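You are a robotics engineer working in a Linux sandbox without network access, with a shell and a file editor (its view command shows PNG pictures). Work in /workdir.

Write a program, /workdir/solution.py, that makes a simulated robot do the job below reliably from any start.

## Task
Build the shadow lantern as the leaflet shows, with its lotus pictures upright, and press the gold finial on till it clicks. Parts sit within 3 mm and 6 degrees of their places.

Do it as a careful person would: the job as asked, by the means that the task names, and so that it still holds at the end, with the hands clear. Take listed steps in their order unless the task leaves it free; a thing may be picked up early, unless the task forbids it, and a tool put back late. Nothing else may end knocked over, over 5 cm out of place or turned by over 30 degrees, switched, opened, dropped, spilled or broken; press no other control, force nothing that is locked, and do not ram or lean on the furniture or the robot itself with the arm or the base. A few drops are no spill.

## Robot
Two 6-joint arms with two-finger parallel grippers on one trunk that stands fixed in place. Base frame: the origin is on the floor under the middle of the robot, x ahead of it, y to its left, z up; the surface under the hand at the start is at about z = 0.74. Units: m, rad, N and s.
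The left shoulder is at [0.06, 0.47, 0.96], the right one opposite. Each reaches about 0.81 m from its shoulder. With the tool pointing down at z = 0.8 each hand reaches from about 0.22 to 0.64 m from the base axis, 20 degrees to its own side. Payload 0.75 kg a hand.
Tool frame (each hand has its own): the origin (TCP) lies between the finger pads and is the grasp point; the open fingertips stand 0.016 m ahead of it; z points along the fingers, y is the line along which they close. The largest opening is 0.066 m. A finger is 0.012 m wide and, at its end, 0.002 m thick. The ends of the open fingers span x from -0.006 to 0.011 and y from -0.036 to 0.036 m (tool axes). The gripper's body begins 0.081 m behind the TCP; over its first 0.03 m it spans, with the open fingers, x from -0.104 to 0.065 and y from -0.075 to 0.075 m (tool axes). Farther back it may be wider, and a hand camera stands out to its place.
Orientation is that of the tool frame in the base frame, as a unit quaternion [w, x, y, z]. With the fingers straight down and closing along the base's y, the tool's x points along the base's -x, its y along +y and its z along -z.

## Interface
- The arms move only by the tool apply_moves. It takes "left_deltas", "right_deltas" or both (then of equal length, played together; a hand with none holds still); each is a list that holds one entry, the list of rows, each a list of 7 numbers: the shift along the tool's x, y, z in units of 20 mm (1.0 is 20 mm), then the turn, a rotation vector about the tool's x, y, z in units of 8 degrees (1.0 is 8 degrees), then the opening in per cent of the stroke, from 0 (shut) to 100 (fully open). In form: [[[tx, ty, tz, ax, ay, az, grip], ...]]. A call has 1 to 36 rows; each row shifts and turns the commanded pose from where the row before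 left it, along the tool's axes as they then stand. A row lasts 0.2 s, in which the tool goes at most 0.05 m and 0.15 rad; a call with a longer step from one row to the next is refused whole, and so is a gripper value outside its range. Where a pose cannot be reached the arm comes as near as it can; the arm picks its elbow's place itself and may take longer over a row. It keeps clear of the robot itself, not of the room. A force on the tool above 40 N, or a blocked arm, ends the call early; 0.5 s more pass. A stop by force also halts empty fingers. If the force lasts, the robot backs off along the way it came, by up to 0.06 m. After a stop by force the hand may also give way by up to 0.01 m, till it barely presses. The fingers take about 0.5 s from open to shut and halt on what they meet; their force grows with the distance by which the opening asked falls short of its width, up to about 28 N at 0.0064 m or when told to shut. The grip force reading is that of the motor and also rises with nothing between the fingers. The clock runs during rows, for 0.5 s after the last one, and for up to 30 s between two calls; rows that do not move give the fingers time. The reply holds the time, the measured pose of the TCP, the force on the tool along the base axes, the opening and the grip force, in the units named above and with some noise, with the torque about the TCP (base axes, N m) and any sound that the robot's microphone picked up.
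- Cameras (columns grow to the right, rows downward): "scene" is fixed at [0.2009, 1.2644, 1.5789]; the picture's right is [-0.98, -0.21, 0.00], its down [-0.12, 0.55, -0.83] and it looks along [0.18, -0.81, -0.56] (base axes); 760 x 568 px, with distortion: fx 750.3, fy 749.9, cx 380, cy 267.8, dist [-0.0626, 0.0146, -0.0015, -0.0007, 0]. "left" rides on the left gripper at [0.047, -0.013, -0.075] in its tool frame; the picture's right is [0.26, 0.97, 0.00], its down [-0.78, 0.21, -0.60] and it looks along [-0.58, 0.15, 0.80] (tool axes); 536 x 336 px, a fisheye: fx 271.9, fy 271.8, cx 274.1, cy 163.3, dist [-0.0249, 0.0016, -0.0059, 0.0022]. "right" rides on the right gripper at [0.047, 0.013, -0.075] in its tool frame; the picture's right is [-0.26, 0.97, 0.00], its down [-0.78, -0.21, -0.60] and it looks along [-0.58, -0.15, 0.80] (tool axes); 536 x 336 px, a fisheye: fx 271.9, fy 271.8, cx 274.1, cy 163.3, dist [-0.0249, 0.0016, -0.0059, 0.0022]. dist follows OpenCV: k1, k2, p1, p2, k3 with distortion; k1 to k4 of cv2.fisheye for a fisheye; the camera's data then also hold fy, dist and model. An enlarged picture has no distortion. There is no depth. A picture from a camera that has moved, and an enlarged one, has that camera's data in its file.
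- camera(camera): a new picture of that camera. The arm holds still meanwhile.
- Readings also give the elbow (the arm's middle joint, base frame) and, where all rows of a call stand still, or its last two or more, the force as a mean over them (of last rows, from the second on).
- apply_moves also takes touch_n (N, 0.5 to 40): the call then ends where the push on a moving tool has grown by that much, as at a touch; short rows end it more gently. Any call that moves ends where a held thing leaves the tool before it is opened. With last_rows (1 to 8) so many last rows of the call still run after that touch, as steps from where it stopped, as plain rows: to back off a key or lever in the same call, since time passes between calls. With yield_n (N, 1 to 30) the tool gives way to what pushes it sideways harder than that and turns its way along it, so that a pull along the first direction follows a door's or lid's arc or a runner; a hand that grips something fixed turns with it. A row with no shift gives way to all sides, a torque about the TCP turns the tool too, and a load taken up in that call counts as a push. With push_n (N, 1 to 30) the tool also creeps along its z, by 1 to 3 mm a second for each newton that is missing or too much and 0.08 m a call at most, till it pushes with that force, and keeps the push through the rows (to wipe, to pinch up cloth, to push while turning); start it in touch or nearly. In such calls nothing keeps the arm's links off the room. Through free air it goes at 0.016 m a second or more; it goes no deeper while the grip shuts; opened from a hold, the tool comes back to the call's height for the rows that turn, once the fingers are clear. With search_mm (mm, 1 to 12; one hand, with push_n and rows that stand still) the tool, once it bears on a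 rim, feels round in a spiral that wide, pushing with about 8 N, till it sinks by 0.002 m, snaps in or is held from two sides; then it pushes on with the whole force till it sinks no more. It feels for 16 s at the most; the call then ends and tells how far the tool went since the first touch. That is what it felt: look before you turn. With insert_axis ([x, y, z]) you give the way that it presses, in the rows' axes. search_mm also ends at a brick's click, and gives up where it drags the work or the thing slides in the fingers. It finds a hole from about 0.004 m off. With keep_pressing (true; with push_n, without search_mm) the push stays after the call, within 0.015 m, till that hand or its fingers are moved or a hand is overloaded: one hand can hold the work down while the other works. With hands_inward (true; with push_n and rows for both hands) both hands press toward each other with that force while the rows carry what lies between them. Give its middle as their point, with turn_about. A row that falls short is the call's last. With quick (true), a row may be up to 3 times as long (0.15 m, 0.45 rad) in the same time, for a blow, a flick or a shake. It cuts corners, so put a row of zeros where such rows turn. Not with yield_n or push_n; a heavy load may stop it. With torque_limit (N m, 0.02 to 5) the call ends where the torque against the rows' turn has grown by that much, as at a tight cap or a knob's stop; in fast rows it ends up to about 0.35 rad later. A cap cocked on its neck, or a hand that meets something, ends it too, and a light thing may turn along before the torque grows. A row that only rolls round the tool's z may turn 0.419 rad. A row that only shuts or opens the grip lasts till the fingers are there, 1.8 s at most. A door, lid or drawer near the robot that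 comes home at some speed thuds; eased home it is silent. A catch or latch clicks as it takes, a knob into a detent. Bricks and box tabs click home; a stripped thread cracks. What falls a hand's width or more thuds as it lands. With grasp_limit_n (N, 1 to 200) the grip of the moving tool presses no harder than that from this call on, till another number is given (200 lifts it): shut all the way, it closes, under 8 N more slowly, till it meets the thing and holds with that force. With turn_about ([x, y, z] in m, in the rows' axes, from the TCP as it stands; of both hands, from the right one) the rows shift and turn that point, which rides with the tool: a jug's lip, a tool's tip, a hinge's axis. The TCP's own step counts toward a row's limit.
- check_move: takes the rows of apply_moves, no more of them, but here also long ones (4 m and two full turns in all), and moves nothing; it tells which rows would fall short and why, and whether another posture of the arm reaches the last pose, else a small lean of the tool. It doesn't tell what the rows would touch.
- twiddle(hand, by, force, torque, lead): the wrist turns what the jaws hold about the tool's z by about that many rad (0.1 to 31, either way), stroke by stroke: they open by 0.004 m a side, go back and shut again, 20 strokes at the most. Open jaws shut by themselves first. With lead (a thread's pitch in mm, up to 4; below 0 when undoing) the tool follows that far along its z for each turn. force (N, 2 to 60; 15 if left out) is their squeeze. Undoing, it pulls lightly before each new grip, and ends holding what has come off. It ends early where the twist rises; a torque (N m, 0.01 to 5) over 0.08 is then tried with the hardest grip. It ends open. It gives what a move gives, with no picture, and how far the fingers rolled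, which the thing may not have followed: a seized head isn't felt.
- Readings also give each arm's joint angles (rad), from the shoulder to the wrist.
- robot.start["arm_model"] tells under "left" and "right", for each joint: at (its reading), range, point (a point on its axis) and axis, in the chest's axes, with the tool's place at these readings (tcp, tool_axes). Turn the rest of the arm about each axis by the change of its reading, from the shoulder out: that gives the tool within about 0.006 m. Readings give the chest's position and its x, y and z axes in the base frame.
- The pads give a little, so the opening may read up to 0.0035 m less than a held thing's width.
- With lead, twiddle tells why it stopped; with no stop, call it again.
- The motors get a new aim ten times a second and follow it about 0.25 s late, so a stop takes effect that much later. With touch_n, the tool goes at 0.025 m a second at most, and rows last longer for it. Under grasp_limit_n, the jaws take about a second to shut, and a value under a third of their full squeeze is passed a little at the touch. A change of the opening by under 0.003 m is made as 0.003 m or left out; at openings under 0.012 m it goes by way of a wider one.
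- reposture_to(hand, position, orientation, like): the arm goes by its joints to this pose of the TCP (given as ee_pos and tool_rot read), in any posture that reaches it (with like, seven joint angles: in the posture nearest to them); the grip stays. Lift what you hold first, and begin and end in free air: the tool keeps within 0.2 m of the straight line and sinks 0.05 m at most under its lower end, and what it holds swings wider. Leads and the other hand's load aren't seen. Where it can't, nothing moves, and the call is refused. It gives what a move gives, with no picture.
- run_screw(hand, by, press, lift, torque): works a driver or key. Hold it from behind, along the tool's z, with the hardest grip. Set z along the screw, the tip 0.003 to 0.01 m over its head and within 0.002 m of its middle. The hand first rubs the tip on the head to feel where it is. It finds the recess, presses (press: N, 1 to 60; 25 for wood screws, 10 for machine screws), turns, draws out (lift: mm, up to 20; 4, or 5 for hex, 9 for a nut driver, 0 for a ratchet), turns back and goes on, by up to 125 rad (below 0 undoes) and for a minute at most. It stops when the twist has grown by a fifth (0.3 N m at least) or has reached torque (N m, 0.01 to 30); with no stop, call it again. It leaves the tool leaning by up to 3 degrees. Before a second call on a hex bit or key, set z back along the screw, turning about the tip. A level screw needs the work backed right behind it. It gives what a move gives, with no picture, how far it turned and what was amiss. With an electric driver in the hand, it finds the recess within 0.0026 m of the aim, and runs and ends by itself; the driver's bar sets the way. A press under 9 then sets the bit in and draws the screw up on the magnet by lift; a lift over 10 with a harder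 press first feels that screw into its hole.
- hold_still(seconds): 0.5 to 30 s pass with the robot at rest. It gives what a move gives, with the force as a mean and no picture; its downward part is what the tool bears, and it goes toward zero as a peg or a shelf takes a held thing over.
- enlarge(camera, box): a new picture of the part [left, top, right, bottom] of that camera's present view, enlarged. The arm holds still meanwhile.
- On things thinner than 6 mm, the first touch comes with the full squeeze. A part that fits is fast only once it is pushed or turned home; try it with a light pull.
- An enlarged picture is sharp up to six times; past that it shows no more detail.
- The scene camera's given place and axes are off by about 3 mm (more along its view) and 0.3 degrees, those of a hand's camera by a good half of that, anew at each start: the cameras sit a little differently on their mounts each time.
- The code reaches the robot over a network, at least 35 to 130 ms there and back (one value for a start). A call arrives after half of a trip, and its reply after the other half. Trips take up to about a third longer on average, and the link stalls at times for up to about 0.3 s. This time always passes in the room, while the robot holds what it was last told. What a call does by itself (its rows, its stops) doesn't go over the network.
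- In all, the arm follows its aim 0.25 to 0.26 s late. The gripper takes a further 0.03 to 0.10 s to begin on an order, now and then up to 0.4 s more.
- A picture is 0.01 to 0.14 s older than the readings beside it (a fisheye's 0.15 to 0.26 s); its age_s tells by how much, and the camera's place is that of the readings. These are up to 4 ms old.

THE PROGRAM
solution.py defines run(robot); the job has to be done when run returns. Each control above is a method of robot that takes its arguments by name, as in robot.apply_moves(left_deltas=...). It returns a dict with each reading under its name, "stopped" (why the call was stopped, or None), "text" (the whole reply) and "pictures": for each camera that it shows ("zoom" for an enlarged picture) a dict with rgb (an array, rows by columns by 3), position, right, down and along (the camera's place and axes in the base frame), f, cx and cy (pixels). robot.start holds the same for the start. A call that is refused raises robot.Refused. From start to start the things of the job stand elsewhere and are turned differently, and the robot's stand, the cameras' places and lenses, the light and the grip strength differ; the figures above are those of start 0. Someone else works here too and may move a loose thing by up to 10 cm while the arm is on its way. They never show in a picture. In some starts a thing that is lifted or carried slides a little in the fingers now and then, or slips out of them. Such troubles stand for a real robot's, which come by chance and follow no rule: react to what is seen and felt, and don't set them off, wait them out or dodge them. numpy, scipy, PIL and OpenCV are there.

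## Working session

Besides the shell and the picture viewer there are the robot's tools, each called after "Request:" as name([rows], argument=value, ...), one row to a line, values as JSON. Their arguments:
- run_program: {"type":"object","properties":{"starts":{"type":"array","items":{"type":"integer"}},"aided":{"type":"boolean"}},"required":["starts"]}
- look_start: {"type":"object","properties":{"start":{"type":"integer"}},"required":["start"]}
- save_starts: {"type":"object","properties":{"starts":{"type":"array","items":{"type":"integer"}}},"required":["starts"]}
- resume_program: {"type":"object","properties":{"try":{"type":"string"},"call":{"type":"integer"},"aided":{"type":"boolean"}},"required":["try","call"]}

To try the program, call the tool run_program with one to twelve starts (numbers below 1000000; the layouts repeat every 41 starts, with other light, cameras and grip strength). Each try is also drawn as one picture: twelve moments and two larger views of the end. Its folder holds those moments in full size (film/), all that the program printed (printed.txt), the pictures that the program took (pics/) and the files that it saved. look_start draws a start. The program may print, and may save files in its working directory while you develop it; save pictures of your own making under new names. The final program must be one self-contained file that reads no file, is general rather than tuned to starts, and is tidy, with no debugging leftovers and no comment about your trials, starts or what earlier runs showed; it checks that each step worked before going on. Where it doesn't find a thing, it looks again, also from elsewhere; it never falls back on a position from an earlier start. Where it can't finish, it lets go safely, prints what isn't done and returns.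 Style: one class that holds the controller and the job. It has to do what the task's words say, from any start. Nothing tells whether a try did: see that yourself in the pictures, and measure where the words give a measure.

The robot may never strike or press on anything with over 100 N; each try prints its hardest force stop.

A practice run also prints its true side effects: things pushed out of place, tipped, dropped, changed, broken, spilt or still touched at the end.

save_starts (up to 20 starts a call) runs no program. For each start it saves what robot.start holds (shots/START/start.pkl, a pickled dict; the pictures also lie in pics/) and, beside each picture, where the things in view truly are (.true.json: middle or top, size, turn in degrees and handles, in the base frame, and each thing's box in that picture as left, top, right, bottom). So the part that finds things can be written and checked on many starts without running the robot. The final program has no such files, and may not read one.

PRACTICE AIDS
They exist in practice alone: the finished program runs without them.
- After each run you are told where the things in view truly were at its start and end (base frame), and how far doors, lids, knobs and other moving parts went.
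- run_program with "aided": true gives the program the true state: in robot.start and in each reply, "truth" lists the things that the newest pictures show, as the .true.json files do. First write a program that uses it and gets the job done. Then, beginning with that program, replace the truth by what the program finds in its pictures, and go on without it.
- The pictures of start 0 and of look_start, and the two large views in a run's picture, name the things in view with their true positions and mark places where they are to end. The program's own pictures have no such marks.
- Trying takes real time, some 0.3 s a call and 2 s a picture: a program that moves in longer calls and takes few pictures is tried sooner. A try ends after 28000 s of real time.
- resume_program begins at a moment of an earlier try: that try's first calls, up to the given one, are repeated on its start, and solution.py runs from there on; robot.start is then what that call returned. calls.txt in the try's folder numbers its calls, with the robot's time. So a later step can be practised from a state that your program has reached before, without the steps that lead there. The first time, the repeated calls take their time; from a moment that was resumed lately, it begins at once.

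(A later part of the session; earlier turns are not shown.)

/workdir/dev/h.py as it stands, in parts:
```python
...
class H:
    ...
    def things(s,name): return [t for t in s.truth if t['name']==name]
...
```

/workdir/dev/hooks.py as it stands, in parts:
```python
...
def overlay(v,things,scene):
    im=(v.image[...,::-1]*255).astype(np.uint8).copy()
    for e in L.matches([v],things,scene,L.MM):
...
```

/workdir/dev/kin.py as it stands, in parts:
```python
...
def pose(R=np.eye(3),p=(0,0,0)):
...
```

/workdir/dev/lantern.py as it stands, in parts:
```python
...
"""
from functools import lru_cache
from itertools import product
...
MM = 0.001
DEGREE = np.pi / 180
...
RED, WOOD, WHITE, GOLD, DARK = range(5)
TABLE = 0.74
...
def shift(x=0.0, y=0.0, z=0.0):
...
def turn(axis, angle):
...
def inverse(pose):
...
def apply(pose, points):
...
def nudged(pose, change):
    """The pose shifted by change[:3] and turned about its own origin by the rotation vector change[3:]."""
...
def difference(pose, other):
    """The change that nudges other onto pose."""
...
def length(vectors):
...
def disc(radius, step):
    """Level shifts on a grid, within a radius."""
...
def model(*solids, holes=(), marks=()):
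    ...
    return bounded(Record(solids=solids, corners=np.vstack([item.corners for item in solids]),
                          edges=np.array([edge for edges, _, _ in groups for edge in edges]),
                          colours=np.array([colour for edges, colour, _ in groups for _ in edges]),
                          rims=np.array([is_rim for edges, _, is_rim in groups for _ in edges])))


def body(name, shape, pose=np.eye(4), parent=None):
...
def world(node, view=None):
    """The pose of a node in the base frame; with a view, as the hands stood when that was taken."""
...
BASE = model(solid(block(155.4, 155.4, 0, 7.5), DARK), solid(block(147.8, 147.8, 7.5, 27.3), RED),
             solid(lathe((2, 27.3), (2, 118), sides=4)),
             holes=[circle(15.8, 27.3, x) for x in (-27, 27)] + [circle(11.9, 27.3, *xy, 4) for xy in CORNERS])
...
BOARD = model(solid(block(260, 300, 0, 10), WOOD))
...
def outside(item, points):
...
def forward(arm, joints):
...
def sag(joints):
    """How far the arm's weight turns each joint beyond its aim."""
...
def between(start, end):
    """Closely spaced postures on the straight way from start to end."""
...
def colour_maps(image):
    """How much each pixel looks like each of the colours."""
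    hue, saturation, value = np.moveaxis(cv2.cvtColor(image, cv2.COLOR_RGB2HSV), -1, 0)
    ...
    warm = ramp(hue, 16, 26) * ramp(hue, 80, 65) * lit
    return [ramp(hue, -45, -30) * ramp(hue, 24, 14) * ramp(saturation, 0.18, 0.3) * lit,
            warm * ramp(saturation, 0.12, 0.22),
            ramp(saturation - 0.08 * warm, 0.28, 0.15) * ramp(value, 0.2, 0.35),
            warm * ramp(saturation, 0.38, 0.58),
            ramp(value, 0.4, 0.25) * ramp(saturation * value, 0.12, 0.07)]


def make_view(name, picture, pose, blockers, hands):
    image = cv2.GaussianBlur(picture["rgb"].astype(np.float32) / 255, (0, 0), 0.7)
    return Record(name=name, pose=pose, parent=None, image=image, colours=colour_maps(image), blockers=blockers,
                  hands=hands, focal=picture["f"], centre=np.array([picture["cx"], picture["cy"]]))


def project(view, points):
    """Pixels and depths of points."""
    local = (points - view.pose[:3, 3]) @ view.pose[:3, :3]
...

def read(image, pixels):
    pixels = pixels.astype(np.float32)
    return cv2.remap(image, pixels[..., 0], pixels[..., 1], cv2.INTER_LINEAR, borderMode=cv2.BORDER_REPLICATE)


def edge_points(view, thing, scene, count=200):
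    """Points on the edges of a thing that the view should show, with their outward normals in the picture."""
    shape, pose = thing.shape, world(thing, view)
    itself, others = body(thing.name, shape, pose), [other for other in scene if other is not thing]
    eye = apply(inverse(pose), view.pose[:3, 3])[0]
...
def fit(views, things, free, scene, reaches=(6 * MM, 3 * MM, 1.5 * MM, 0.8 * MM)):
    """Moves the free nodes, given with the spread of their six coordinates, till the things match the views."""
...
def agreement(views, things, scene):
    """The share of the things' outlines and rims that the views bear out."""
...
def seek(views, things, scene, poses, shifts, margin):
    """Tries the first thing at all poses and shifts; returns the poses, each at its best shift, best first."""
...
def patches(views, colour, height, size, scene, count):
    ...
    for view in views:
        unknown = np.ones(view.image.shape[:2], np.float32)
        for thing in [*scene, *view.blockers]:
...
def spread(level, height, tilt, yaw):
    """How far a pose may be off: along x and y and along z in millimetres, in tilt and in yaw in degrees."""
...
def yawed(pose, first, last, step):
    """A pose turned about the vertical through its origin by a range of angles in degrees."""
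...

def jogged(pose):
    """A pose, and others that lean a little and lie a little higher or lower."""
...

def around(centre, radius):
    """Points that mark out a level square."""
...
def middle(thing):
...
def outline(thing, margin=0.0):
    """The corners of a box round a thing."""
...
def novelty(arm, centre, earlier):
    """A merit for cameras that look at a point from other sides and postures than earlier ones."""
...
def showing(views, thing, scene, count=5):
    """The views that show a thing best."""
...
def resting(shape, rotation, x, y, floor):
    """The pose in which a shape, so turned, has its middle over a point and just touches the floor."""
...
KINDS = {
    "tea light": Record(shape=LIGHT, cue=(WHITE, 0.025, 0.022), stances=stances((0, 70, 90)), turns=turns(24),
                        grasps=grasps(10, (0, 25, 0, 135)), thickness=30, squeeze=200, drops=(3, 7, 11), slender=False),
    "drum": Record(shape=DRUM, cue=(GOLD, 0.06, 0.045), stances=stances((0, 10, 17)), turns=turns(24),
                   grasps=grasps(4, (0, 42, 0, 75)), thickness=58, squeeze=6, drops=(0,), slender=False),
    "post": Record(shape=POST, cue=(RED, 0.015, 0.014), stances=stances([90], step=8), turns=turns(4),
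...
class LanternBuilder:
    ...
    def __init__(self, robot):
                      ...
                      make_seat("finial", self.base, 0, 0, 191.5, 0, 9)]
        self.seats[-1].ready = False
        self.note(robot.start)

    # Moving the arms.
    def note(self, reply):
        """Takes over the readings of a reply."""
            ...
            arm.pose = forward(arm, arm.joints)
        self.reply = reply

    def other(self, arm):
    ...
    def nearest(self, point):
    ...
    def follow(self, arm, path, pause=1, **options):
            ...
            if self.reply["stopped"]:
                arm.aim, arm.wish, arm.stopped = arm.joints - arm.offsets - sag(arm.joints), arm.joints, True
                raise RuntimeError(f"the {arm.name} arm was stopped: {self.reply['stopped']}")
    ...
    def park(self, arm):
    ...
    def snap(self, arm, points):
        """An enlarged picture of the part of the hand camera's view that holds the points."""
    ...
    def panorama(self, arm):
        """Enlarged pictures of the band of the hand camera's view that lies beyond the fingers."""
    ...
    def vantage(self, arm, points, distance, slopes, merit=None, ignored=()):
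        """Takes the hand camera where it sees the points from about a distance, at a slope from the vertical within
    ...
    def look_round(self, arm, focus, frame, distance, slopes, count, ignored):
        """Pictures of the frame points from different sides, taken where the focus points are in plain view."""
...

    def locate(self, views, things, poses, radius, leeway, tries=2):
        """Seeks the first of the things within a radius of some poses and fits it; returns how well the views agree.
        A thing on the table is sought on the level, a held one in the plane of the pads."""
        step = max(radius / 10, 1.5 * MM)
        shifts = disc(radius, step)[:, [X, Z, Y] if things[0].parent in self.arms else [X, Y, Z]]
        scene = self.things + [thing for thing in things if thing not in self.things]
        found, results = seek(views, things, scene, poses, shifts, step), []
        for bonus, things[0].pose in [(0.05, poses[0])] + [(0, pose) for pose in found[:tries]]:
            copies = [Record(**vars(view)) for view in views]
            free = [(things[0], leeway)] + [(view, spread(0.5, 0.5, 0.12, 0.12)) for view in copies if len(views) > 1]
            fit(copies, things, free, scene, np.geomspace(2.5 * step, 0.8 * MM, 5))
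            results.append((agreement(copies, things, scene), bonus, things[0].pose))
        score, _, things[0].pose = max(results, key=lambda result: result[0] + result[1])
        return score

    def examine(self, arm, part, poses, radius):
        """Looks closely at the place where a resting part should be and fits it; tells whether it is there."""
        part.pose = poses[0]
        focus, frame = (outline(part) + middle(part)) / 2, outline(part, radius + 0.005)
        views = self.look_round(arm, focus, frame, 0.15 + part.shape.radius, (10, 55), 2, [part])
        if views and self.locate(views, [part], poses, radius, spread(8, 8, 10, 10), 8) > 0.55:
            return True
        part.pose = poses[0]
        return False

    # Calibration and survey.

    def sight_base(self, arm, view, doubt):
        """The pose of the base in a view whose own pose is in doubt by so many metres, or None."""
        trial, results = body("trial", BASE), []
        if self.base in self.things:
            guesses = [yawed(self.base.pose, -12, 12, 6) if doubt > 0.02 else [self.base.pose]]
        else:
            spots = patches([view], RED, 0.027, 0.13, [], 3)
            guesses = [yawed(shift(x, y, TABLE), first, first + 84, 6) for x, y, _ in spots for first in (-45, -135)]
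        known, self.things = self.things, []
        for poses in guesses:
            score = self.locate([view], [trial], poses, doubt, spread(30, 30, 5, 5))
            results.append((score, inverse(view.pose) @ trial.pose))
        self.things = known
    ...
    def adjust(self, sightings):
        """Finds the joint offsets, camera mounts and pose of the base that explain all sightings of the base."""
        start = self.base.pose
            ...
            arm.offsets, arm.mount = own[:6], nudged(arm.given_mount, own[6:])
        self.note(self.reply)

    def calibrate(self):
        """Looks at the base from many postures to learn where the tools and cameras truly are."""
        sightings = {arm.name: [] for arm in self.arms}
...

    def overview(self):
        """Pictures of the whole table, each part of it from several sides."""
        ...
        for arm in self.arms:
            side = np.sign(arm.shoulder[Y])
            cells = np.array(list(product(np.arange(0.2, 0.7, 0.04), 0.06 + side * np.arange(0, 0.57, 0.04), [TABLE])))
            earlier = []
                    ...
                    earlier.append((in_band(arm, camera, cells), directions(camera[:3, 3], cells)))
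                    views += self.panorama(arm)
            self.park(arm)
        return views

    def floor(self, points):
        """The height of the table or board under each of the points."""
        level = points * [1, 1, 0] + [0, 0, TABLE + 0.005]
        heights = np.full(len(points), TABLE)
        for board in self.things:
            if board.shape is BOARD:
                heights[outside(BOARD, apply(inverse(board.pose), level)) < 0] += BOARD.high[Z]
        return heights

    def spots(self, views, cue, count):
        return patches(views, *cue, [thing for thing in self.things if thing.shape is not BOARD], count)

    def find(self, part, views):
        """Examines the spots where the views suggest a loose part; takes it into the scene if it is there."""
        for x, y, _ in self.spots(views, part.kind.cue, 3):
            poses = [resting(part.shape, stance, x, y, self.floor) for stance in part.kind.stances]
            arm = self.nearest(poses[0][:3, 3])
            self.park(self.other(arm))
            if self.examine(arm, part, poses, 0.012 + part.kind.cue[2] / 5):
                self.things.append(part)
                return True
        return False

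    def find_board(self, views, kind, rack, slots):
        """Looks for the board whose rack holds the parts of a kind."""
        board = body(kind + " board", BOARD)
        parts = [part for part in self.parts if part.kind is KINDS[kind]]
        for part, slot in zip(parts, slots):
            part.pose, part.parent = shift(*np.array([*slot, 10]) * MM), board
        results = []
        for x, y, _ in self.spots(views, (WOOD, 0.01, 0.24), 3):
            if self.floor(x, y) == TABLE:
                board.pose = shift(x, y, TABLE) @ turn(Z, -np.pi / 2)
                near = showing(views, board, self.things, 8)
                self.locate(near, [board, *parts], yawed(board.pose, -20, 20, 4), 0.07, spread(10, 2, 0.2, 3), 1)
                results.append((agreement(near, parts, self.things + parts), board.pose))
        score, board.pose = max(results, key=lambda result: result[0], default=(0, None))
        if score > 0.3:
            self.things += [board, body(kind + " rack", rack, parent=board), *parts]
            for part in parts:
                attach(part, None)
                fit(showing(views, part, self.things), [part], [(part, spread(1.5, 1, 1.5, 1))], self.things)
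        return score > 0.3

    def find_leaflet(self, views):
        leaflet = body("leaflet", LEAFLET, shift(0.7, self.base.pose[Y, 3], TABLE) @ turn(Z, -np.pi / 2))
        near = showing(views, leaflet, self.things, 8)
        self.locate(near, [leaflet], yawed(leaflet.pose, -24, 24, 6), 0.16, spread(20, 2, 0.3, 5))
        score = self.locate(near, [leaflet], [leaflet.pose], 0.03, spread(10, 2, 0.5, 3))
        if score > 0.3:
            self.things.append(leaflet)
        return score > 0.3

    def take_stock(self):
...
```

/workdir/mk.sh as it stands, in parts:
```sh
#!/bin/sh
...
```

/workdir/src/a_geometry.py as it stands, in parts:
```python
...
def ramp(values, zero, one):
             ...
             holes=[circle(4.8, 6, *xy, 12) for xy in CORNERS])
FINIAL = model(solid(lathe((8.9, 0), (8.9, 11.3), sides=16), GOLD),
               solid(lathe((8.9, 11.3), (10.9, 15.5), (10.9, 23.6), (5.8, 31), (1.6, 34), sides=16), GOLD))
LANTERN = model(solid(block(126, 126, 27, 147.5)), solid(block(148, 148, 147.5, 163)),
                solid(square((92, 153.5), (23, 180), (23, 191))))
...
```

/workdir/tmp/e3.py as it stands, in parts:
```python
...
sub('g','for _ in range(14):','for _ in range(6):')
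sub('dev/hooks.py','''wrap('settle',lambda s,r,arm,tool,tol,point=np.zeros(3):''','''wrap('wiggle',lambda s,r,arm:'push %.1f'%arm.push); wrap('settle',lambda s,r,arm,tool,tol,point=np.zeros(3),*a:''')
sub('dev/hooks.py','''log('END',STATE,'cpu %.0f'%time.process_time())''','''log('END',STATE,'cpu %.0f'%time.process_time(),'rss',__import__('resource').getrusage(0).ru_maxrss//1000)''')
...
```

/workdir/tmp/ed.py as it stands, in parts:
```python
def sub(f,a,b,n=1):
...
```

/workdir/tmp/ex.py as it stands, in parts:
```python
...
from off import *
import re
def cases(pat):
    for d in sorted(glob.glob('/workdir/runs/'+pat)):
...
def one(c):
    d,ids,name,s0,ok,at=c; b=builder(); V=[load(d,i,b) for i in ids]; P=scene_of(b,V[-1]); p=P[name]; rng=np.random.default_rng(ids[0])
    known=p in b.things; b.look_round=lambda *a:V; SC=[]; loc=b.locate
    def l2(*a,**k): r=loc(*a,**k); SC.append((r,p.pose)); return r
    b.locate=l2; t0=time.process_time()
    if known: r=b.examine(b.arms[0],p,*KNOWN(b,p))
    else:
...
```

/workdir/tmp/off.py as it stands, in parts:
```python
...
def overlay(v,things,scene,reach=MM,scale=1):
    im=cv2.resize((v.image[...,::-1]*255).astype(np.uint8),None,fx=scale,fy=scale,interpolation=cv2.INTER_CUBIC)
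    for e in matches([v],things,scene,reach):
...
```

View /workdir/tmp/m.png

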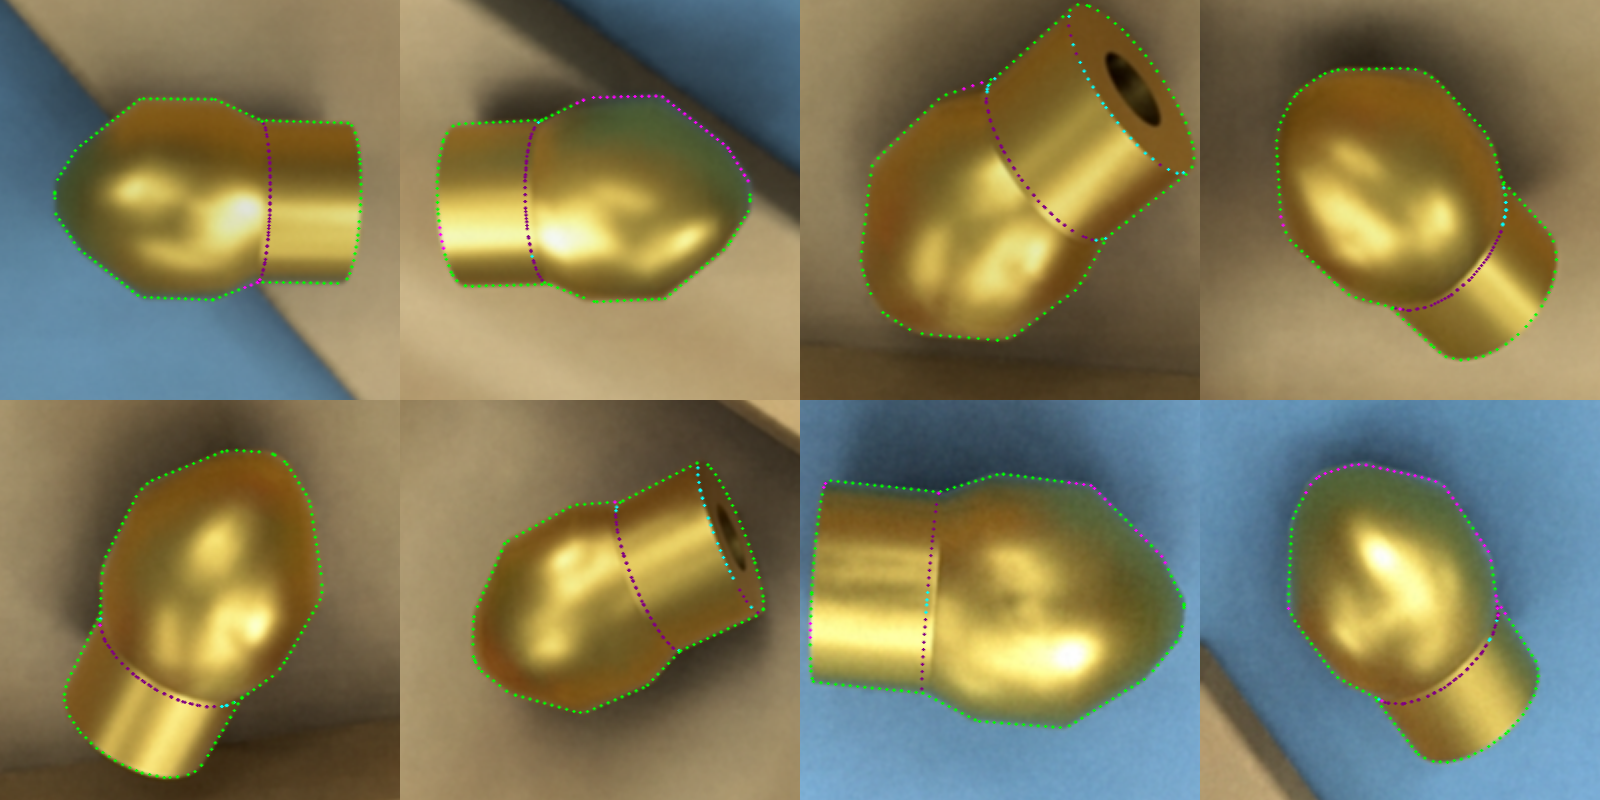

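```bash
cd /workdir/tmp; cat > e7.py <<'E'
from ed import *
cut('a','FINIAL = model(','LANTERN = ','''FINIAL = model(solid(lathe((9, 0), (9, 10.4), sides=20), GOLD),
               solid(lathe((9, 10.4), (11, 15.8), (11, 24), (5.5, 31.4), (1.6, 34), sides=20), GOLD))
''')
sub('b','''            warm * ramp(saturation, 0.38, 0.58),''','''            np.maximum(warm * ramp(saturation, 0.38, 0.58), greenish),''')
sub('b','''    return [ramp(hue, -45''','''    greenish = ramp(hue, 55, 70) * ramp(hue, 170, 150) * ramp(saturation, 0.15, 0.3) * lit
    return [ramp(hue, -45''')
sub('b','"""How much each pixel looks like each of the colours."""','"""How much each pixel looks like each of the colours; gold turns greenish where it mirrors something blue."""')
E
python3 e7.py; ../mk.sh; time python3 ex.py . '031_*' '023_*'
```

```text
ok 0.29 1503
031_start2 [106, 107] post 4      K was 0.63 now 0.63 [ 3.3 -4.  -0.5] tilt 0.3/0 0.5s
031_start2 [123, 124] panel 3     N was 0.01 now 0.57 [-24.7 -19.7 -58.8] tilt 89.9/2 0.6s
031_start2 [171, 172] panel 3     N was 0.03 now 0.43 [ 32.9   0.1 -61.8] tilt 90.0/2 0.6s
031_start2 [195, 196] panel 3     N was 0.10 now 0.31 [ 29.6  35.8 -56.7] tilt 90.8/4 0.5s
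031_start2 [219, 220] panel 3     N was 0.35 now 0.39 [-31.5  28.  -59.5] tilt 90.7/2 0.5s
031_start3 [68, 69] drum 1      N was 0.53 now 0.67 [6.8 5.8 1.4] tilt 11.6/12 0.6s
031_start3 [94, 95] drum 1      N was 0.51 now 0.69 [6.9 5.6 1.5] tilt 11.5/12 0.6s
031_start6 [86, 87] finial 1    N was 0.73 now 0.34 [ 8.5 -4.   7.6] tilt 95.2/90 0.6s
023_start2 [106, 107] post 3      K was 0.62 now 0.67 [ 3.3 -3.8 -2.8] tilt 0.6/0 0.5s
true [34, 63, 67, 67, 69, 74, 74, 74, 74, 75, 76, 76, 78, 78, 78, 79, 79, 79, 81, 81, 81, 81, 82, 82, 82, 83, 83, 83, 83, 84, 85, 85, 85, 86, 86, 86, 86, 87, 87, 87, 87, 87, 88, 88, 88, 88, 88, 88, 88, 89, 89, 89, 90, 91, 92, 92, 92, 92, 93, 93, 93, 93, 93, 94, 94, 94, 94, 95, 95, 95, 95, 95, 96, 96, 97, 97, 97, 97, 98, 98, 98, 99, 99, 99, 99, 99, 99, 99, 99, 99, 99, 99, 99, 99, 99, 100, 100, 100, 100, 100, 100]
false [0, 0, 0, 0, 1, 1, 2, 2, 2, 3, 3, 3, 4, 4, 4, 4, 6, 6, 7, 9, 10, 12, 12, 18, 24, 31, 39, 43, 57]
real	0m34.785s
user	1m8.439s
sys	0m0.382s
```

View /workdir/tmp/m.png

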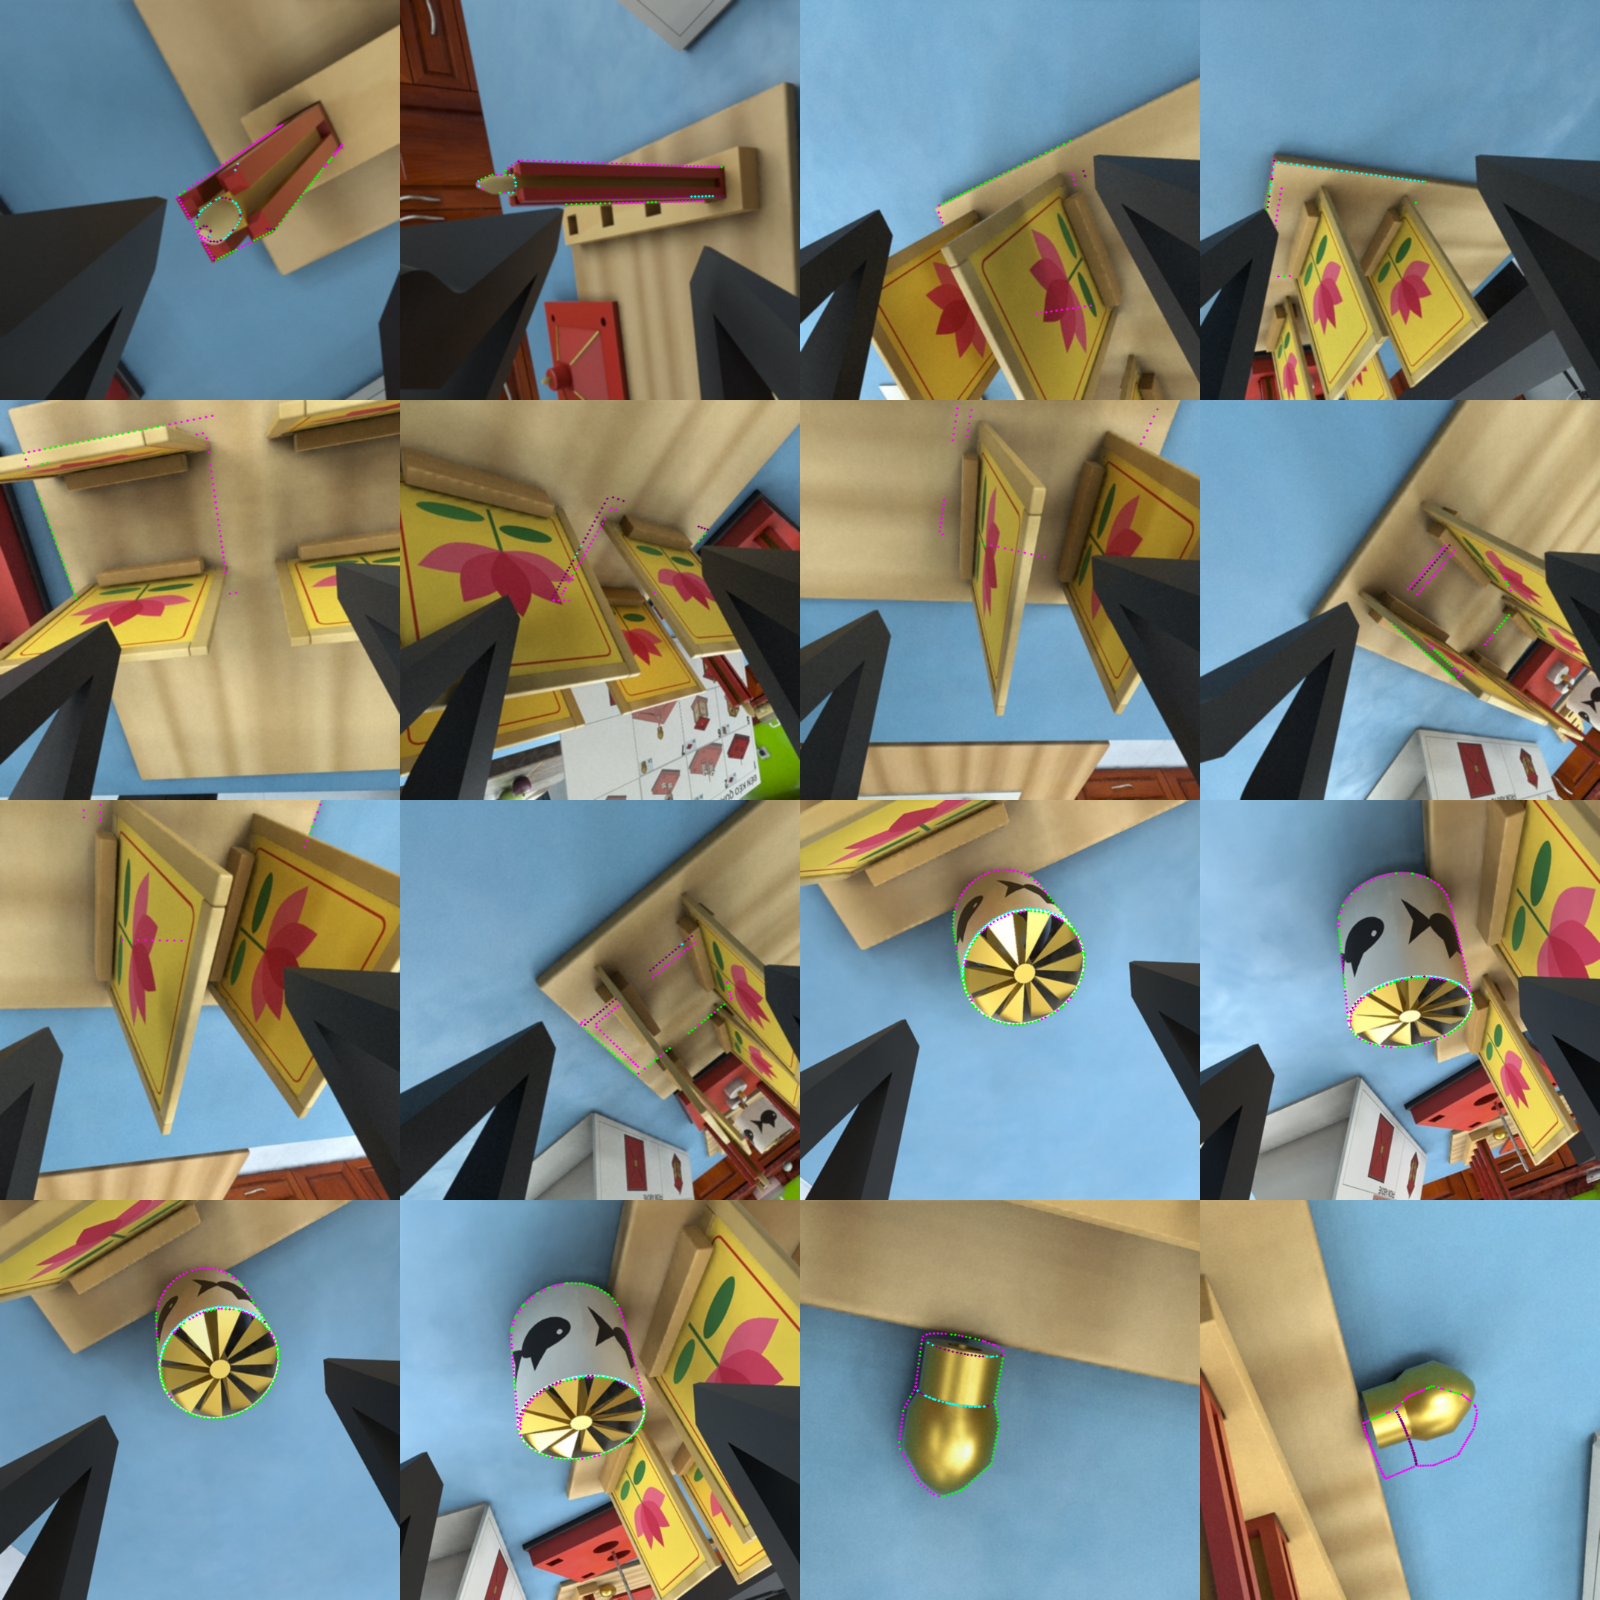

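```bash
cd /workdir; grep -n -E "snap|pop" runs/031_start0/log.txt | cut -c1-200; L=$(grep -n "snap" runs/031_start0/log.txt | head -1 | cut -d: -f1); sed -n "$((L-26)),$((L+14))p" runs/031_start0/log.txt | grep -v -E "enlarge|locate" | cut -c1-200; grep -E "agree (finial|roof)" runs/031_start0/log.txt | cut -c1-100; ls runs/031_start0/ck
```

```text
1562: 1576 #806     TEXT apply_moves None heard: snap
1575: 1598 #813    TEXT apply_moves None heard: pop | stops so far: 1, the hardest at 40 N
 1551 #794     follow right a(33, 6) -> None dq [ -4.9 -11.2 -12.3   4.1  -5.2 -12.3] e [-2.6  1.6  3.2] w 20.0 F [-5.3 -2.7  1.2] -+-+++ 
 1551 #794    vantage right a(8, 3) -> True  
 1553 #796     agree finial 1 0.82 ['v237', 'v238', 'v239']
 1553 #796     agree roof 1 0.66 ['v237', 'v238', 'v239']
 1553 #796   sight_load left finial -> True inhand [-16.   -0.1   8.1] ax[57.2 -1.3] rel [ 0.3 -1.7 24.9] ax[2.3 0.7] base [446.9 114.2 740. ]  yaw -99.85 mine-true [ 2.7 -1.  -0.4] tilt 2 cpu 1.1
 1556 #797    follow left a(6, 6) -> None dq [-1.4  0.2  3.9  2.5 -5.4 -1.7] e [0.  0.8 1. ] w 20.5 F [-3.7  1.   2. ] -+-+-+ 
 1558 #798    follow left a(6, 6) -> None dq [ 0.7  1.3  5.  -0.2 -2.3 -3.8] e [ 0.2 -0.4  0.8] w 20.5 F [-5.6  2.4  1.6] -+-+-+ 
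 1558 #798   settle left T[448.6 122.1 961.3] -> None miss [ 0.2 -0.4  0.8] 
 1560 #799    follow left a(2, 6) -> None dq [ 0.4  0.4  1.6  1.2 -0.7  1.6] e [-0.1 -0.1  0.1] w 20.5 F [-3.3  2.4  2.8] -+-+-+ 
 1562 #800    follow left a(2, 6) -> None dq [ 1.1  4.   3.1  0.6 -2.1  0.9] e [-0.3 -0.4 -1.1] w 20.5 F [-5.3  2.   1.6] -+-+-+ 
 1562 #800   lower left T[448.6 122.1 951.3] -> True  
 1564 #802     agree finial 1 0.76 ['v240', 'v241']
 1564 #802     agree roof 1 0.62 ['v240', 'v241']
 1564 #802   sight_load left finial -> True inhand [-16.2   0.1   8.3] ax[57.2 -1.6] rel [0.8 0.2 2. ] ax[0.5 0.3] base [446.9 114.2 740. ]  yaw -99.85 mine-true [ 2.8 -0.8 -0.6] tilt 1 cpu 0.6
 1564 #802   > press left T[448.2 122.6 947.1]
 1568 #803    follow left [[-0.34, 0.84, 1.38, -1.54, 1.67, -0.9]] -> None dq [ -1.5 -11.7   0.3 -12.8  -4.1   2.5] e [ 0.5 -0.9  8.2] w 20.5 F [-4.4  0.5  8.7] ++-+-+ 
 1570 #804    follow left [[-0.34, 0.85, 1.39, -1.53, 1.66, -0.9]] -> None dq [ -1.3 -17.5  -4.9 -23.1 -17.7  -0.4] e [ 0.8 -0.7 15.4] w 20.5 F [-2.9  0.9 11.4] ++++-- 
 1573 #805    follow left [[-0.34, 0.86, 1.39, -1.53, 1.65, -0.9]] -> None dq [ -0.7 -25.   -9.4 -37.8 -22.7   3.8] e [ 3.  -1.2 22.9] w 20.5 F [-2.2  0.6 16.1] ++++-- 
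 1576 #806     TEXT apply_moves None heard: snap
 1576 #806    follow left [[-0.34, 0.86, 1.4, -1.52, 1.63, -0.9]] -> None dq [ -1.3 -30.8 -14.8 -46.4 -31.5   5.3] e [ 3.7 -1.8 29.4] w 20.5 F [-0.4  0.  20.2] ++++-- 
 1579 #807    follow left [[-0.34, 0.87, 1.4, -1.51, 1.62, -0.9]] -> None dq [ -0.9 -39.6 -18.4 -53.9 -39.4   5. ] e [ 4.6 -1.9 36.5] w 20.5 F [-2.2  1.5 24.8] ++++-- 
 1581 #808    follow left [[-0.34, 0.88, 1.4, -1.5, 1.6, -0.9]] -> None dq [ -1.6 -45.8 -23.4 -59.2 -47.3   5.8] e [ 5.2 -2.6 42.5] w 20.5 F [-4.2  1.8 27.1] ++++-- 
 1584 #809    follow left [[-0.34, 0.89, 1.41, -1.49, 1.59, -0.9]] -> None dq [ -1.1 -52.  -26.  -63.7 -54.7   5.2] e [ 5.9 -2.7 47.7] w 20.5 F [-7.3  4.1 30. ] ++++-- 
 1587 #810    follow left [[-0.34, 0.89, 1.41, -1.48, 1.58, -0.9]] -> None dq [ -1.4 -58.  -27.  -72.2 -59.3   0.9] e [ 6.9 -3.5 52.7] w 20.5 F [-3.9  3.1 34.1] ++++-- 
 1590 #811    follow left [[-0.34, 0.9, 1.42, -1.47, 1.56, -0.9]] -> None dq [ -1.7 -66.7 -28.1 -77.4 -64.6   2.8] e [ 7.6 -4.2 58.7] w 20.5 F [-4.9  4.6 34.9] ++++-- 
 1593 #812     TEXT apply_moves stopped in row 3 (left hand): the force on the tool passed its limit at 40 N (the readings are from after the stop); the commanded pose is now the measured one stops so
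 1593 #812    ! follow RuntimeError the left arm was stopped: stopped in row 3 (left hand): the force on the tool passed its limit at 40 N (the readings are from after the stop); the commanded pose is
 1593 #812   ! press RuntimeError the left arm was stopped: stopped in row 3 (left hand): the force on the tool passed its limit at 40 N (the readings are from after the stop); the commanded pose is n
 1593 #812  ! place RuntimeError the left arm was stopped: stopped in row 3 (left hand): the force on the tool passed its limit at 40 N (the readings are from after the stop); the commanded pose is no
 1593 #812  PRINT Trying again, since the left arm was stopped: stopped in row 3 (left hand): the force on the tool passed its limit at 40 N (the readings are from after the stop); the commanded pose 
 1593 #812  > recover
 1598 #813    TEXT apply_moves None heard: pop | stops so far: 1, the hardest at 40 N
 1598 #813   follow left a(11, 6) -> None dq [ 1.3 -6.  -6.2 -0.3 -1.3 -2.3] e [ 0.3  0.5 -4.7] w 16.5 F [-0.5  0.1 -2.7] +---+- 
 1475 #758     agree roof 1 0.63 ['v227', 'v228', 'v229']
 1500 #769     agree roof 1 0.69 ['v230', 'v231']
 1506 #774    agree roof 1 0.85 ['v232', 'v233']
 1553 #796     agree finial 1 0.82 ['v237', 'v238', 'v239']
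 1553 #796     agree roof 1 0.66 ['v237', 'v238', 'v239']
 1564 #802     agree finial 1 0.76 ['v240', 'v241']
 1564 #802     agree roof 1 0.62 ['v240', 'v241']
 1620 #823     agree finial 1 0.32 ['v242', 'v243', 'v244']
 1645 #833     agree finial 1 0.14 ['v245', 'v246', 'v247']
 1669 #843     agree finial 1 0.33 ['v248', 'v249', 'v250']
 1693 #853     agree finial 1 0.19 ['v251', 'v252', 'v253']
 1715 #863     agree finial 1 0.48 ['v254', 'v255', 'v256']
 1715 #863     agree roof 1 0.80 ['v254', 'v255', 'v256']
 1728 #869     agree finial 1 0.78 ['v257', 'v258', 'v259']
 1728 #869     agree roof 1 0.79 ['v257', 'v258', 'v259']
 1741 #875     agree finial 1 0.71 ['v260', 'v261', 'v262']
 1741 #875     agree roof 1 0.59 ['v260', 'v261', 'v262']
 1757 #883     agree finial 1 0.79 ['v263', 'v264']
 1757 #883     agree roof 1 0.96 ['v263', 'v264']
 1772 #889     agree finial 1 0.73 ['v265', 'v266', 'v267']
 1772 #889     agree roof 1 0.55 ['v265', 'v266', 'v267']
 1787 #896     agree finial 1 0.80 ['v268', 'v269']
 1787 #896     agree roof 1 0.52 ['v268', 'v269']
 1800 #902     agree finial 1 0.78 ['v270', 'v271', 'v272']
 1800 #902     agree roof 1 0.63 ['v270', 'v271', 'v272']
 1816 #909     agree finial 1 0.74 ['v273', 'v274']
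 1816 #909     agree roof 1 0.96 ['v273', 'v274']
120_259.7.pkl
158_335.3.pkl
192_399.0.pkl
240_492.1.pkl
279_578.1.pkl
342_698.1.pkl
34_90.1.pkl
379_774.0.pkl
415_844.1.pkl
514_1032.7.pkl
580_1166.9.pkl
646_1288.7.pkl
734_1469.0.pkl
774_1555.4.pkl
```

```bash
cd /workdir/tmp; cat > e8.py <<'E'
from ed import *
# memory
cut('b','def make_view(','def project(','''def make_view(name, picture, pose, blockers, hands):
    image = cv2.GaussianBlur(np.ascontiguousarray(picture["rgb"]), (0, 0), 0.7)
    colours = [np.uint8(255 * shares) for shares in colour_maps(np.float32(image) / 255)]
    return Record(name=name, pose=pose, parent=None, image=image, colours=colours, blockers=blockers, hands=hands,
                  focal=picture["f"], centre=np.array([picture["cx"], picture["cy"]]))


''')
cut('b','def read(','def edge_points(','''def read(image, pixels):
    """The values of an image at some pixels, from 0 to 1."""
    return np.float32(cv2.remap(image, np.float32(pixels), None, cv2.INTER_LINEAR, None, cv2.BORDER_REPLICATE)) / 255


''')
sub('b','unknown = np.ones(view.image.shape[:2], np.float32)','unknown = np.full(view.image.shape[:2], 255, np.uint8)')
sub('dev/hooks.py','im=(v.image[...,::-1]*255).astype(np.uint8).copy()','im=v.image[...,::-1].copy()')
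sub('tmp/off.py','(v.image[...,::-1]*255).astype(np.uint8)','v.image[...,::-1].copy()')

# locate and examine
cut('d','    def locate(',None,'''    def locate(self, views, things, poses, radius, leeway, tries=2):
        """Seeks the first of the things within a radius of some poses and fits it; returns how well the views agree.
        A held thing is sought in the plane of the pads, any other on the level and at the heights of its leeway."""
        step = max(radius / 10, 1.5 * MM)
        shifts = disc(radius, step)
        if things[0].parent in self.arms:
            shifts = shifts[:, [X, Z, Y]]
        else:
            levels = int(leeway[Z] / (2 * step))
            shifts = np.vstack([shifts + [0, 0, 2 * step * level] for level in range(-levels, levels + 1)])
        scene = self.things + [thing for thing in things if thing not in self.things]
        found, results = seek(views, things, scene, poses, shifts, step), []
        for bonus, things[0].pose in [(0.05, poses[0])] + [(0, pose) for pose in found[:tries]]:
            copies = [Record(**vars(view)) for view in views]
            free = [(things[0], leeway)] + [(view, spread(0.7, 0.7, 0.15, 0.15)) for view in copies if len(views) > 1]
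            fit(copies, things, free, scene, np.geomspace(2.5 * step, 0.8 * MM, 5))
            results.append((agreement(copies, things, scene), bonus, things[0].pose))
        score, _, things[0].pose = max(results, key=lambda result: result[0] + result[1])
        return score

    def examine(self, part, poses, radius):
        """Looks closely at the place where a resting part should be, from more sides if in doubt, and fits it;
        tells whether it is there."""
        part.pose, views = poses[0], []
        arm = self.nearest(middle(part))
        self.park(self.other(arm))
        for enough in 0.65, 0.5:
            focus, frame = (outline(part) + middle(part)) / 2, outline(part, radius + 0.005)
            views += self.look_round(arm, focus, frame, 0.15 + part.shape.radius, (10, 55), 2, [part])
            score = self.locate(views, [part], poses, radius, spread(8, 10, 10, 10), 8)
            if score > enough:
                return True
            part.pose = poses[0]
            if score < 0.25:
                break
        return False
''')
cut('c','def jogged(','def around(','''def leaning(pose):
    """A pose, and others that lean a little to each side."""
    return [nudged(pose, [0, 0, 0, x * DEGREE, y * DEGREE, 0]) for x, y in ((0, 0), (2, 0), (-2, 0), (0, 2), (0, -2))]


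''')
sub('d','''        self.reply = reply
''','''        for sound in re.findall(r"\\b(snap|click|pop)\\b", reply.get("text", "")):
            self.clicked = sound != "pop"
        self.reply = reply
''')
sub('d','''        self.seats[-1].ready = False
''','''        self.seats[-1].ready = False
        self.clicked = False
''')
sub('a','from functools import lru_cache','import re\nfrom functools import lru_cache')
sub('d','arm.aim, arm.wish, arm.stopped = arm.joints - arm.offsets - sag(arm.joints), arm.joints, True','arm.aim, arm.wish, arm.stopped = arm.joints - arm.offsets, arm.joints, True')

# calibration
sub('e','''        """Finds the joint offsets, camera mounts and pose of the base that explain all sightings of the base."""''',
'''        """Finds the joint offsets, camera mounts and pose of the base that best explain all sightings of the base;
        tells whether they do."""''')
sub('e','''        self.note(self.reply)

''','''        self.note(self.reply)
        return np.abs(misses(values)).max() < 8

''')
cut('e','    def calibrate(','    def overview(','''    def gather_sightings(self, arm, sightings, count):
        """Looks at the base from new postures till the arm has so many sightings; tells whether they all agree."""
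        own, earlier, misses = sightings[arm.name], [], 0
        while len(own) < count:
            found = self.base in self.things
            doubt = 0.06 if len(own) < 2 else 0.03 if len(own) < 4 else 0.012
            centre = self.base.pose[:3, 3] + [0, 0, 0.02] if found else np.array([0.45, 0.07, TABLE])
            points = around(centre, 0.1 + doubt if found else 0.25)
            distance, slopes = (0.27, (0, 55)) if own else (0.36, (0, 35))
            self.vantage(arm, points, distance, slopes, novelty(arm, centre, earlier))
            earlier.append(arm.joints)
            view = self.snap(arm, points)
            seen = self.sight_base(view, doubt)
            misses = misses + 1 if seen is None else 0
            if misses == 4:
                return False
            if seen is not None:
                if not found:
                    guess = view.pose @ seen
                    self.base.pose = shift(*guess[:2, 3], TABLE) @ turn(Z, np.arctan2(guess[Y, X], guess[X, X]))
                    self.things.append(self.base)
                own.append((arm.joints - arm.offsets, seen))
                if not self.adjust(sightings):
                    return False
        return True

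    def calibrate(self):
        """Learns from the base where the tools and cameras truly are. The first arm looks once more at the end, so
        that it shows if the base was moved in between."""
        left, right = self.arms
        for _ in range(4):
            self.things, sightings = [], {arm.name: [] for arm in self.arms}
            self.adjust(sightings)
            for arm, count in (left, 7), (right, 7), (left, 8):
                self.park(self.other(arm))
                if not self.gather_sightings(arm, sightings, count):
                    break
            else:
                return
        raise LookupError("the lantern base was not found")

''')
sub('e','def sight_base(self, arm, view, doubt):','def sight_base(self, view, doubt):')
sub('e','spread(30, 30, 5, 5))\n','spread(30, 30, 5, 5), 3)\n')
sub('e','''            side = np.sign(arm.shoulder[Y])
''','''            self.park(self.other(arm))
            side = np.sign(arm.shoulder[Y])
''')
sub('e','''                    views += self.panorama(arm)
            self.park(arm)
''','''                    views += self.panorama(arm)
''')
cut('e','    def floor(','    def spots(','''    def floor(self, points):
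        """The height of the table, board or base under each of the points."""
        level = points * [1, 1, 0] + [0, 0, TABLE + 0.005]
        heights = np.full(len(points), TABLE)
        for thing in self.things:
            if thing.shape is BOARD or thing.shape is BASE:
                top = TABLE + (0.01 if thing.shape is BOARD else 0.027)
                heights[outside(thing.shape, apply(inverse(thing.pose), level)) < 0] = top
        return heights

''')
cut('e','    def find(','    def find_leaflet(','''    def find(self, part, views):
        """Examines the spots where the views suggest a loose part; takes it into the scene if it is there."""
        for x, y, _ in self.spots(views, part.kind.cue, 3):
            poses = [resting(part.shape, stance, x, y, self.floor) for stance in part.kind.stances]
            if self.examine(part, poses, 0.012 + part.kind.cue[2] / 5):
                self.things.append(part)
                return True
        return False

    def find_board(self, views, kind, rack_shape, slots):
        """Looks for the board whose rack holds the parts of a kind."""
        board = body(kind + " board", BOARD)
        parts = [part for part in self.parts if part.kind is KINDS[kind]]
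        group = [board, body(kind + " rack", rack_shape, parent=board), *parts]
        for part, slot in zip(parts, slots):
            part.pose, part.parent = shift(*np.array([*slot, 10]) * MM), board
        results = []
        for x, y, _ in self.spots(views, (WOOD, 0.01, 0.24), 3):
            board.pose = shift(x, y, TABLE) @ turn(Z, -np.pi / 2)
            if self.floor(board.pose[None, :3, 3])[0] == TABLE:
                near = showing(views, board, self.things, 8)
                score = self.locate(near, group, yawed(board.pose, -20, 20, 4), 0.07, spread(10, 2, 0.2, 3), 1)
                results.append((score, board.pose))
        score, board.pose = max(results, key=lambda result: result[0], default=(0, None))
        if score > 0.45:
            self.things += group

''')
sub('b','''    shape, pose = thing.shape, world(thing, view)
''','''    shape, pose = thing.shape, world(thing, view)
''')
sub('a','edges=np.array([edge for edges, _, _ in groups for edge in edges]),','edges=np.reshape([edge for edges, _, _ in groups for edge in edges], (-1, 5, 3)),')
sub('a','colours=np.array([colour for edges, colour, _ in groups for _ in edges]),','colours=np.array([colour for edges, colour, _ in groups for _ in edges], int),')
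sub('a','rims=np.array([is_rim for edges, _, is_rim in groups for _ in edges])))','rims=np.array([is_rim for edges, _, is_rim in groups for _ in edges], bool)))')
sub('e','''        if score > 0.3:
            self.things.append(leaflet)
        return score > 0.3
''','''        if score > 0.3:
            self.things.append(leaflet)

    def relocate(self, thing):
        """Finds the base or a board anew, with what stands in it, in case it has been moved."""
        arm = min(self.arms, key=lambda arm: (arm.load is not None, length(arm.shoulder - middle(thing))))
        group = [thing] + [other for other in self.things if other.parent is thing]
        before, frame = thing.pose, around(middle(thing), thing.shape.radius + 0.1)
        self.park(self.other(arm))
        for _ in range(2):
            views = self.look_round(arm, around(middle(thing), 0.1), frame, 0.36, (0, 50), 2, group)
            self.locate(views, group, [before, *yawed(before, -30, 30, 5)], 0.11, spread(20, 0.01, 0.001, 5))
            if self.locate(views, group, [thing.pose], 0.02, spread(5, 0.01, 0.001, 3)) > 0.45:
                return
            thing.pose = before
''')
E
python3 e8.py; ../mk.sh; sed -i 's/b.examine(b.arms\[0\],p,/b.examine(p,/; s/jogged/leaning/; s/b.look_round=lambda \*a:V;/b.look_round=lambda *a:V if not SC else []; b.park=lambda a:0;/' ex.py; time python3 ex.py . '031_*' | cut -c1-300
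python3 - <<'E'
from off import *
import lantern as L
for d in sorted(glob.glob('/workdir/runs/0[23]*/sight.pkl')):
    s,mounts,B,_=pickle.load(open(d,'rb')); b=builder(); b.base.pose=B
    for a,m in zip(b.arms,mounts): a.given_mount=m; a.wish=a.joints
    b.adjust(s); r=np.array([difference(forward(a,j+a.offsets)@a.mount@seen,b.base.pose)/spread(.4,.4,.12,.12) for a in b.arms for j,seen in s[a.name]])
    print(d[14:25],np.abs(r).max(0))
E
```

```text
ok 0.31 1545
031_start2 [106, 107] post 4      K was 0.63 now 0.64 [ 3.3 -3.9 -0.7] tilt 0.2/0 0.6s
031_start2 [123, 124] panel 3     N was 0.01 now 0.50 [-24.1 -19.7 -59.6] tilt 89.8/2 1.3s
031_start2 [171, 172] panel 3     N was 0.03 now 0.83 [ 32.5   0.6 -62.9] tilt 90.5/2 0.7s
031_start2 [195, 196] panel 3     N was 0.10 now 0.31 [ 29.6  35.7 -56.6] tilt 90.8/4 1.2s
031_start2 [219, 220] panel 3     N was 0.35 now 0.55 [-21.5  25.6 -62.4] tilt 87.5/2 1.2s
031_start3 [68, 69] drum 1      N was 0.53 now 0.66 [6.8 5.9 1.4] tilt 11.6/12 0.8s
031_start3 [94, 95] drum 1      N was 0.51 now 0.71 [6.9 5.8 1.4] tilt 11.5/12 0.8s
true [64, 66, 71, 73, 74, 74, 75, 78, 78, 78, 80, 80, 80, 81, 82, 83, 85, 85, 85, 86, 86, 87, 87, 88, 88, 88, 89, 89, 89, 90, 92, 92, 93, 93, 94, 94, 94, 94, 94, 95, 95, 96, 97, 97, 97, 97, 98, 98, 99, 99, 99, 99, 99, 99, 99, 99, 99, 100, 100, 100]
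false [0, 0, 1, 1, 1, 2, 3, 3, 3, 4, 4, 7, 9, 9, 10, 11, 12, 17, 23, 31, 50, 55, 83]
021_start10 [1.8 1.5 1.5 2.  2.1 1.5]
021_start14 [1.5 1.4 0.8 1.5 1.  1.7]
021_start17 [1.5 3.4 2.2 2.4 3.3 1.2]
021_start19 [0.3 0.2 0.5 0.8 0.4 0.5]
021_start26 [0.6 1.6 1.1 2.7 1.1 1. ]
021_start29 [2.3 1.4 1.5 2.3 3.  1.9]
021_start3/ [1.3 1.5 2.2 1.6 1.5 0.6]
021_start7/ [1.5 1.1 2.  1.3 3.2 0.6]
022_start0/ [0.9 0.8 1.9 3.5 1.3 1.2]
022_start1/ [1.2 1.4 1.6 2.1 3.3 1.3]
022_start14 [1.8 2.9 1.2 2.4 2.4 1.5]
022_start15 [1.3 1.1 1.5 1.4 1.5 0.6]
022_start19 [1.4 1.4 0.9 1.5 1.6 1. ]
022_start2/ [0.9 1.4 1.8 3.2 1.4 1.2]
022_start25 [1.1 1.8 1.5 2.4 1.8 1.1]
022_start8/ [0.9 1.7 1.  3.  2.2 1.6]
023_start0/ [1.4 2.7 1.9 2.8 2.4 1.3]
023_start2/ [0.9 1.1 1.9 1.8 2.4 1. ]
023_start4/ [1.  1.  1.4 1.3 1.5 1. ]
031_start0/ [1.5 2.1 2.2 3.5 1.6 2. ]
031_start2/ [1.  1.4 1.8 2.2 2.3 0.9]
031_start3/ [0.9 1.1 2.5 2.  2.  0.5]
031_start4/ [0.9 0.8 2.1 1.4 1.7 0.8]
031_start5/ [1.2 2.5 3.1 3.7 3.1 1.9]
031_start6/ [2.1 1.4 1.1 0.9 2.  1.1]
real	0m26.280s
user	0m50.506s
sys	0m1.099s
```

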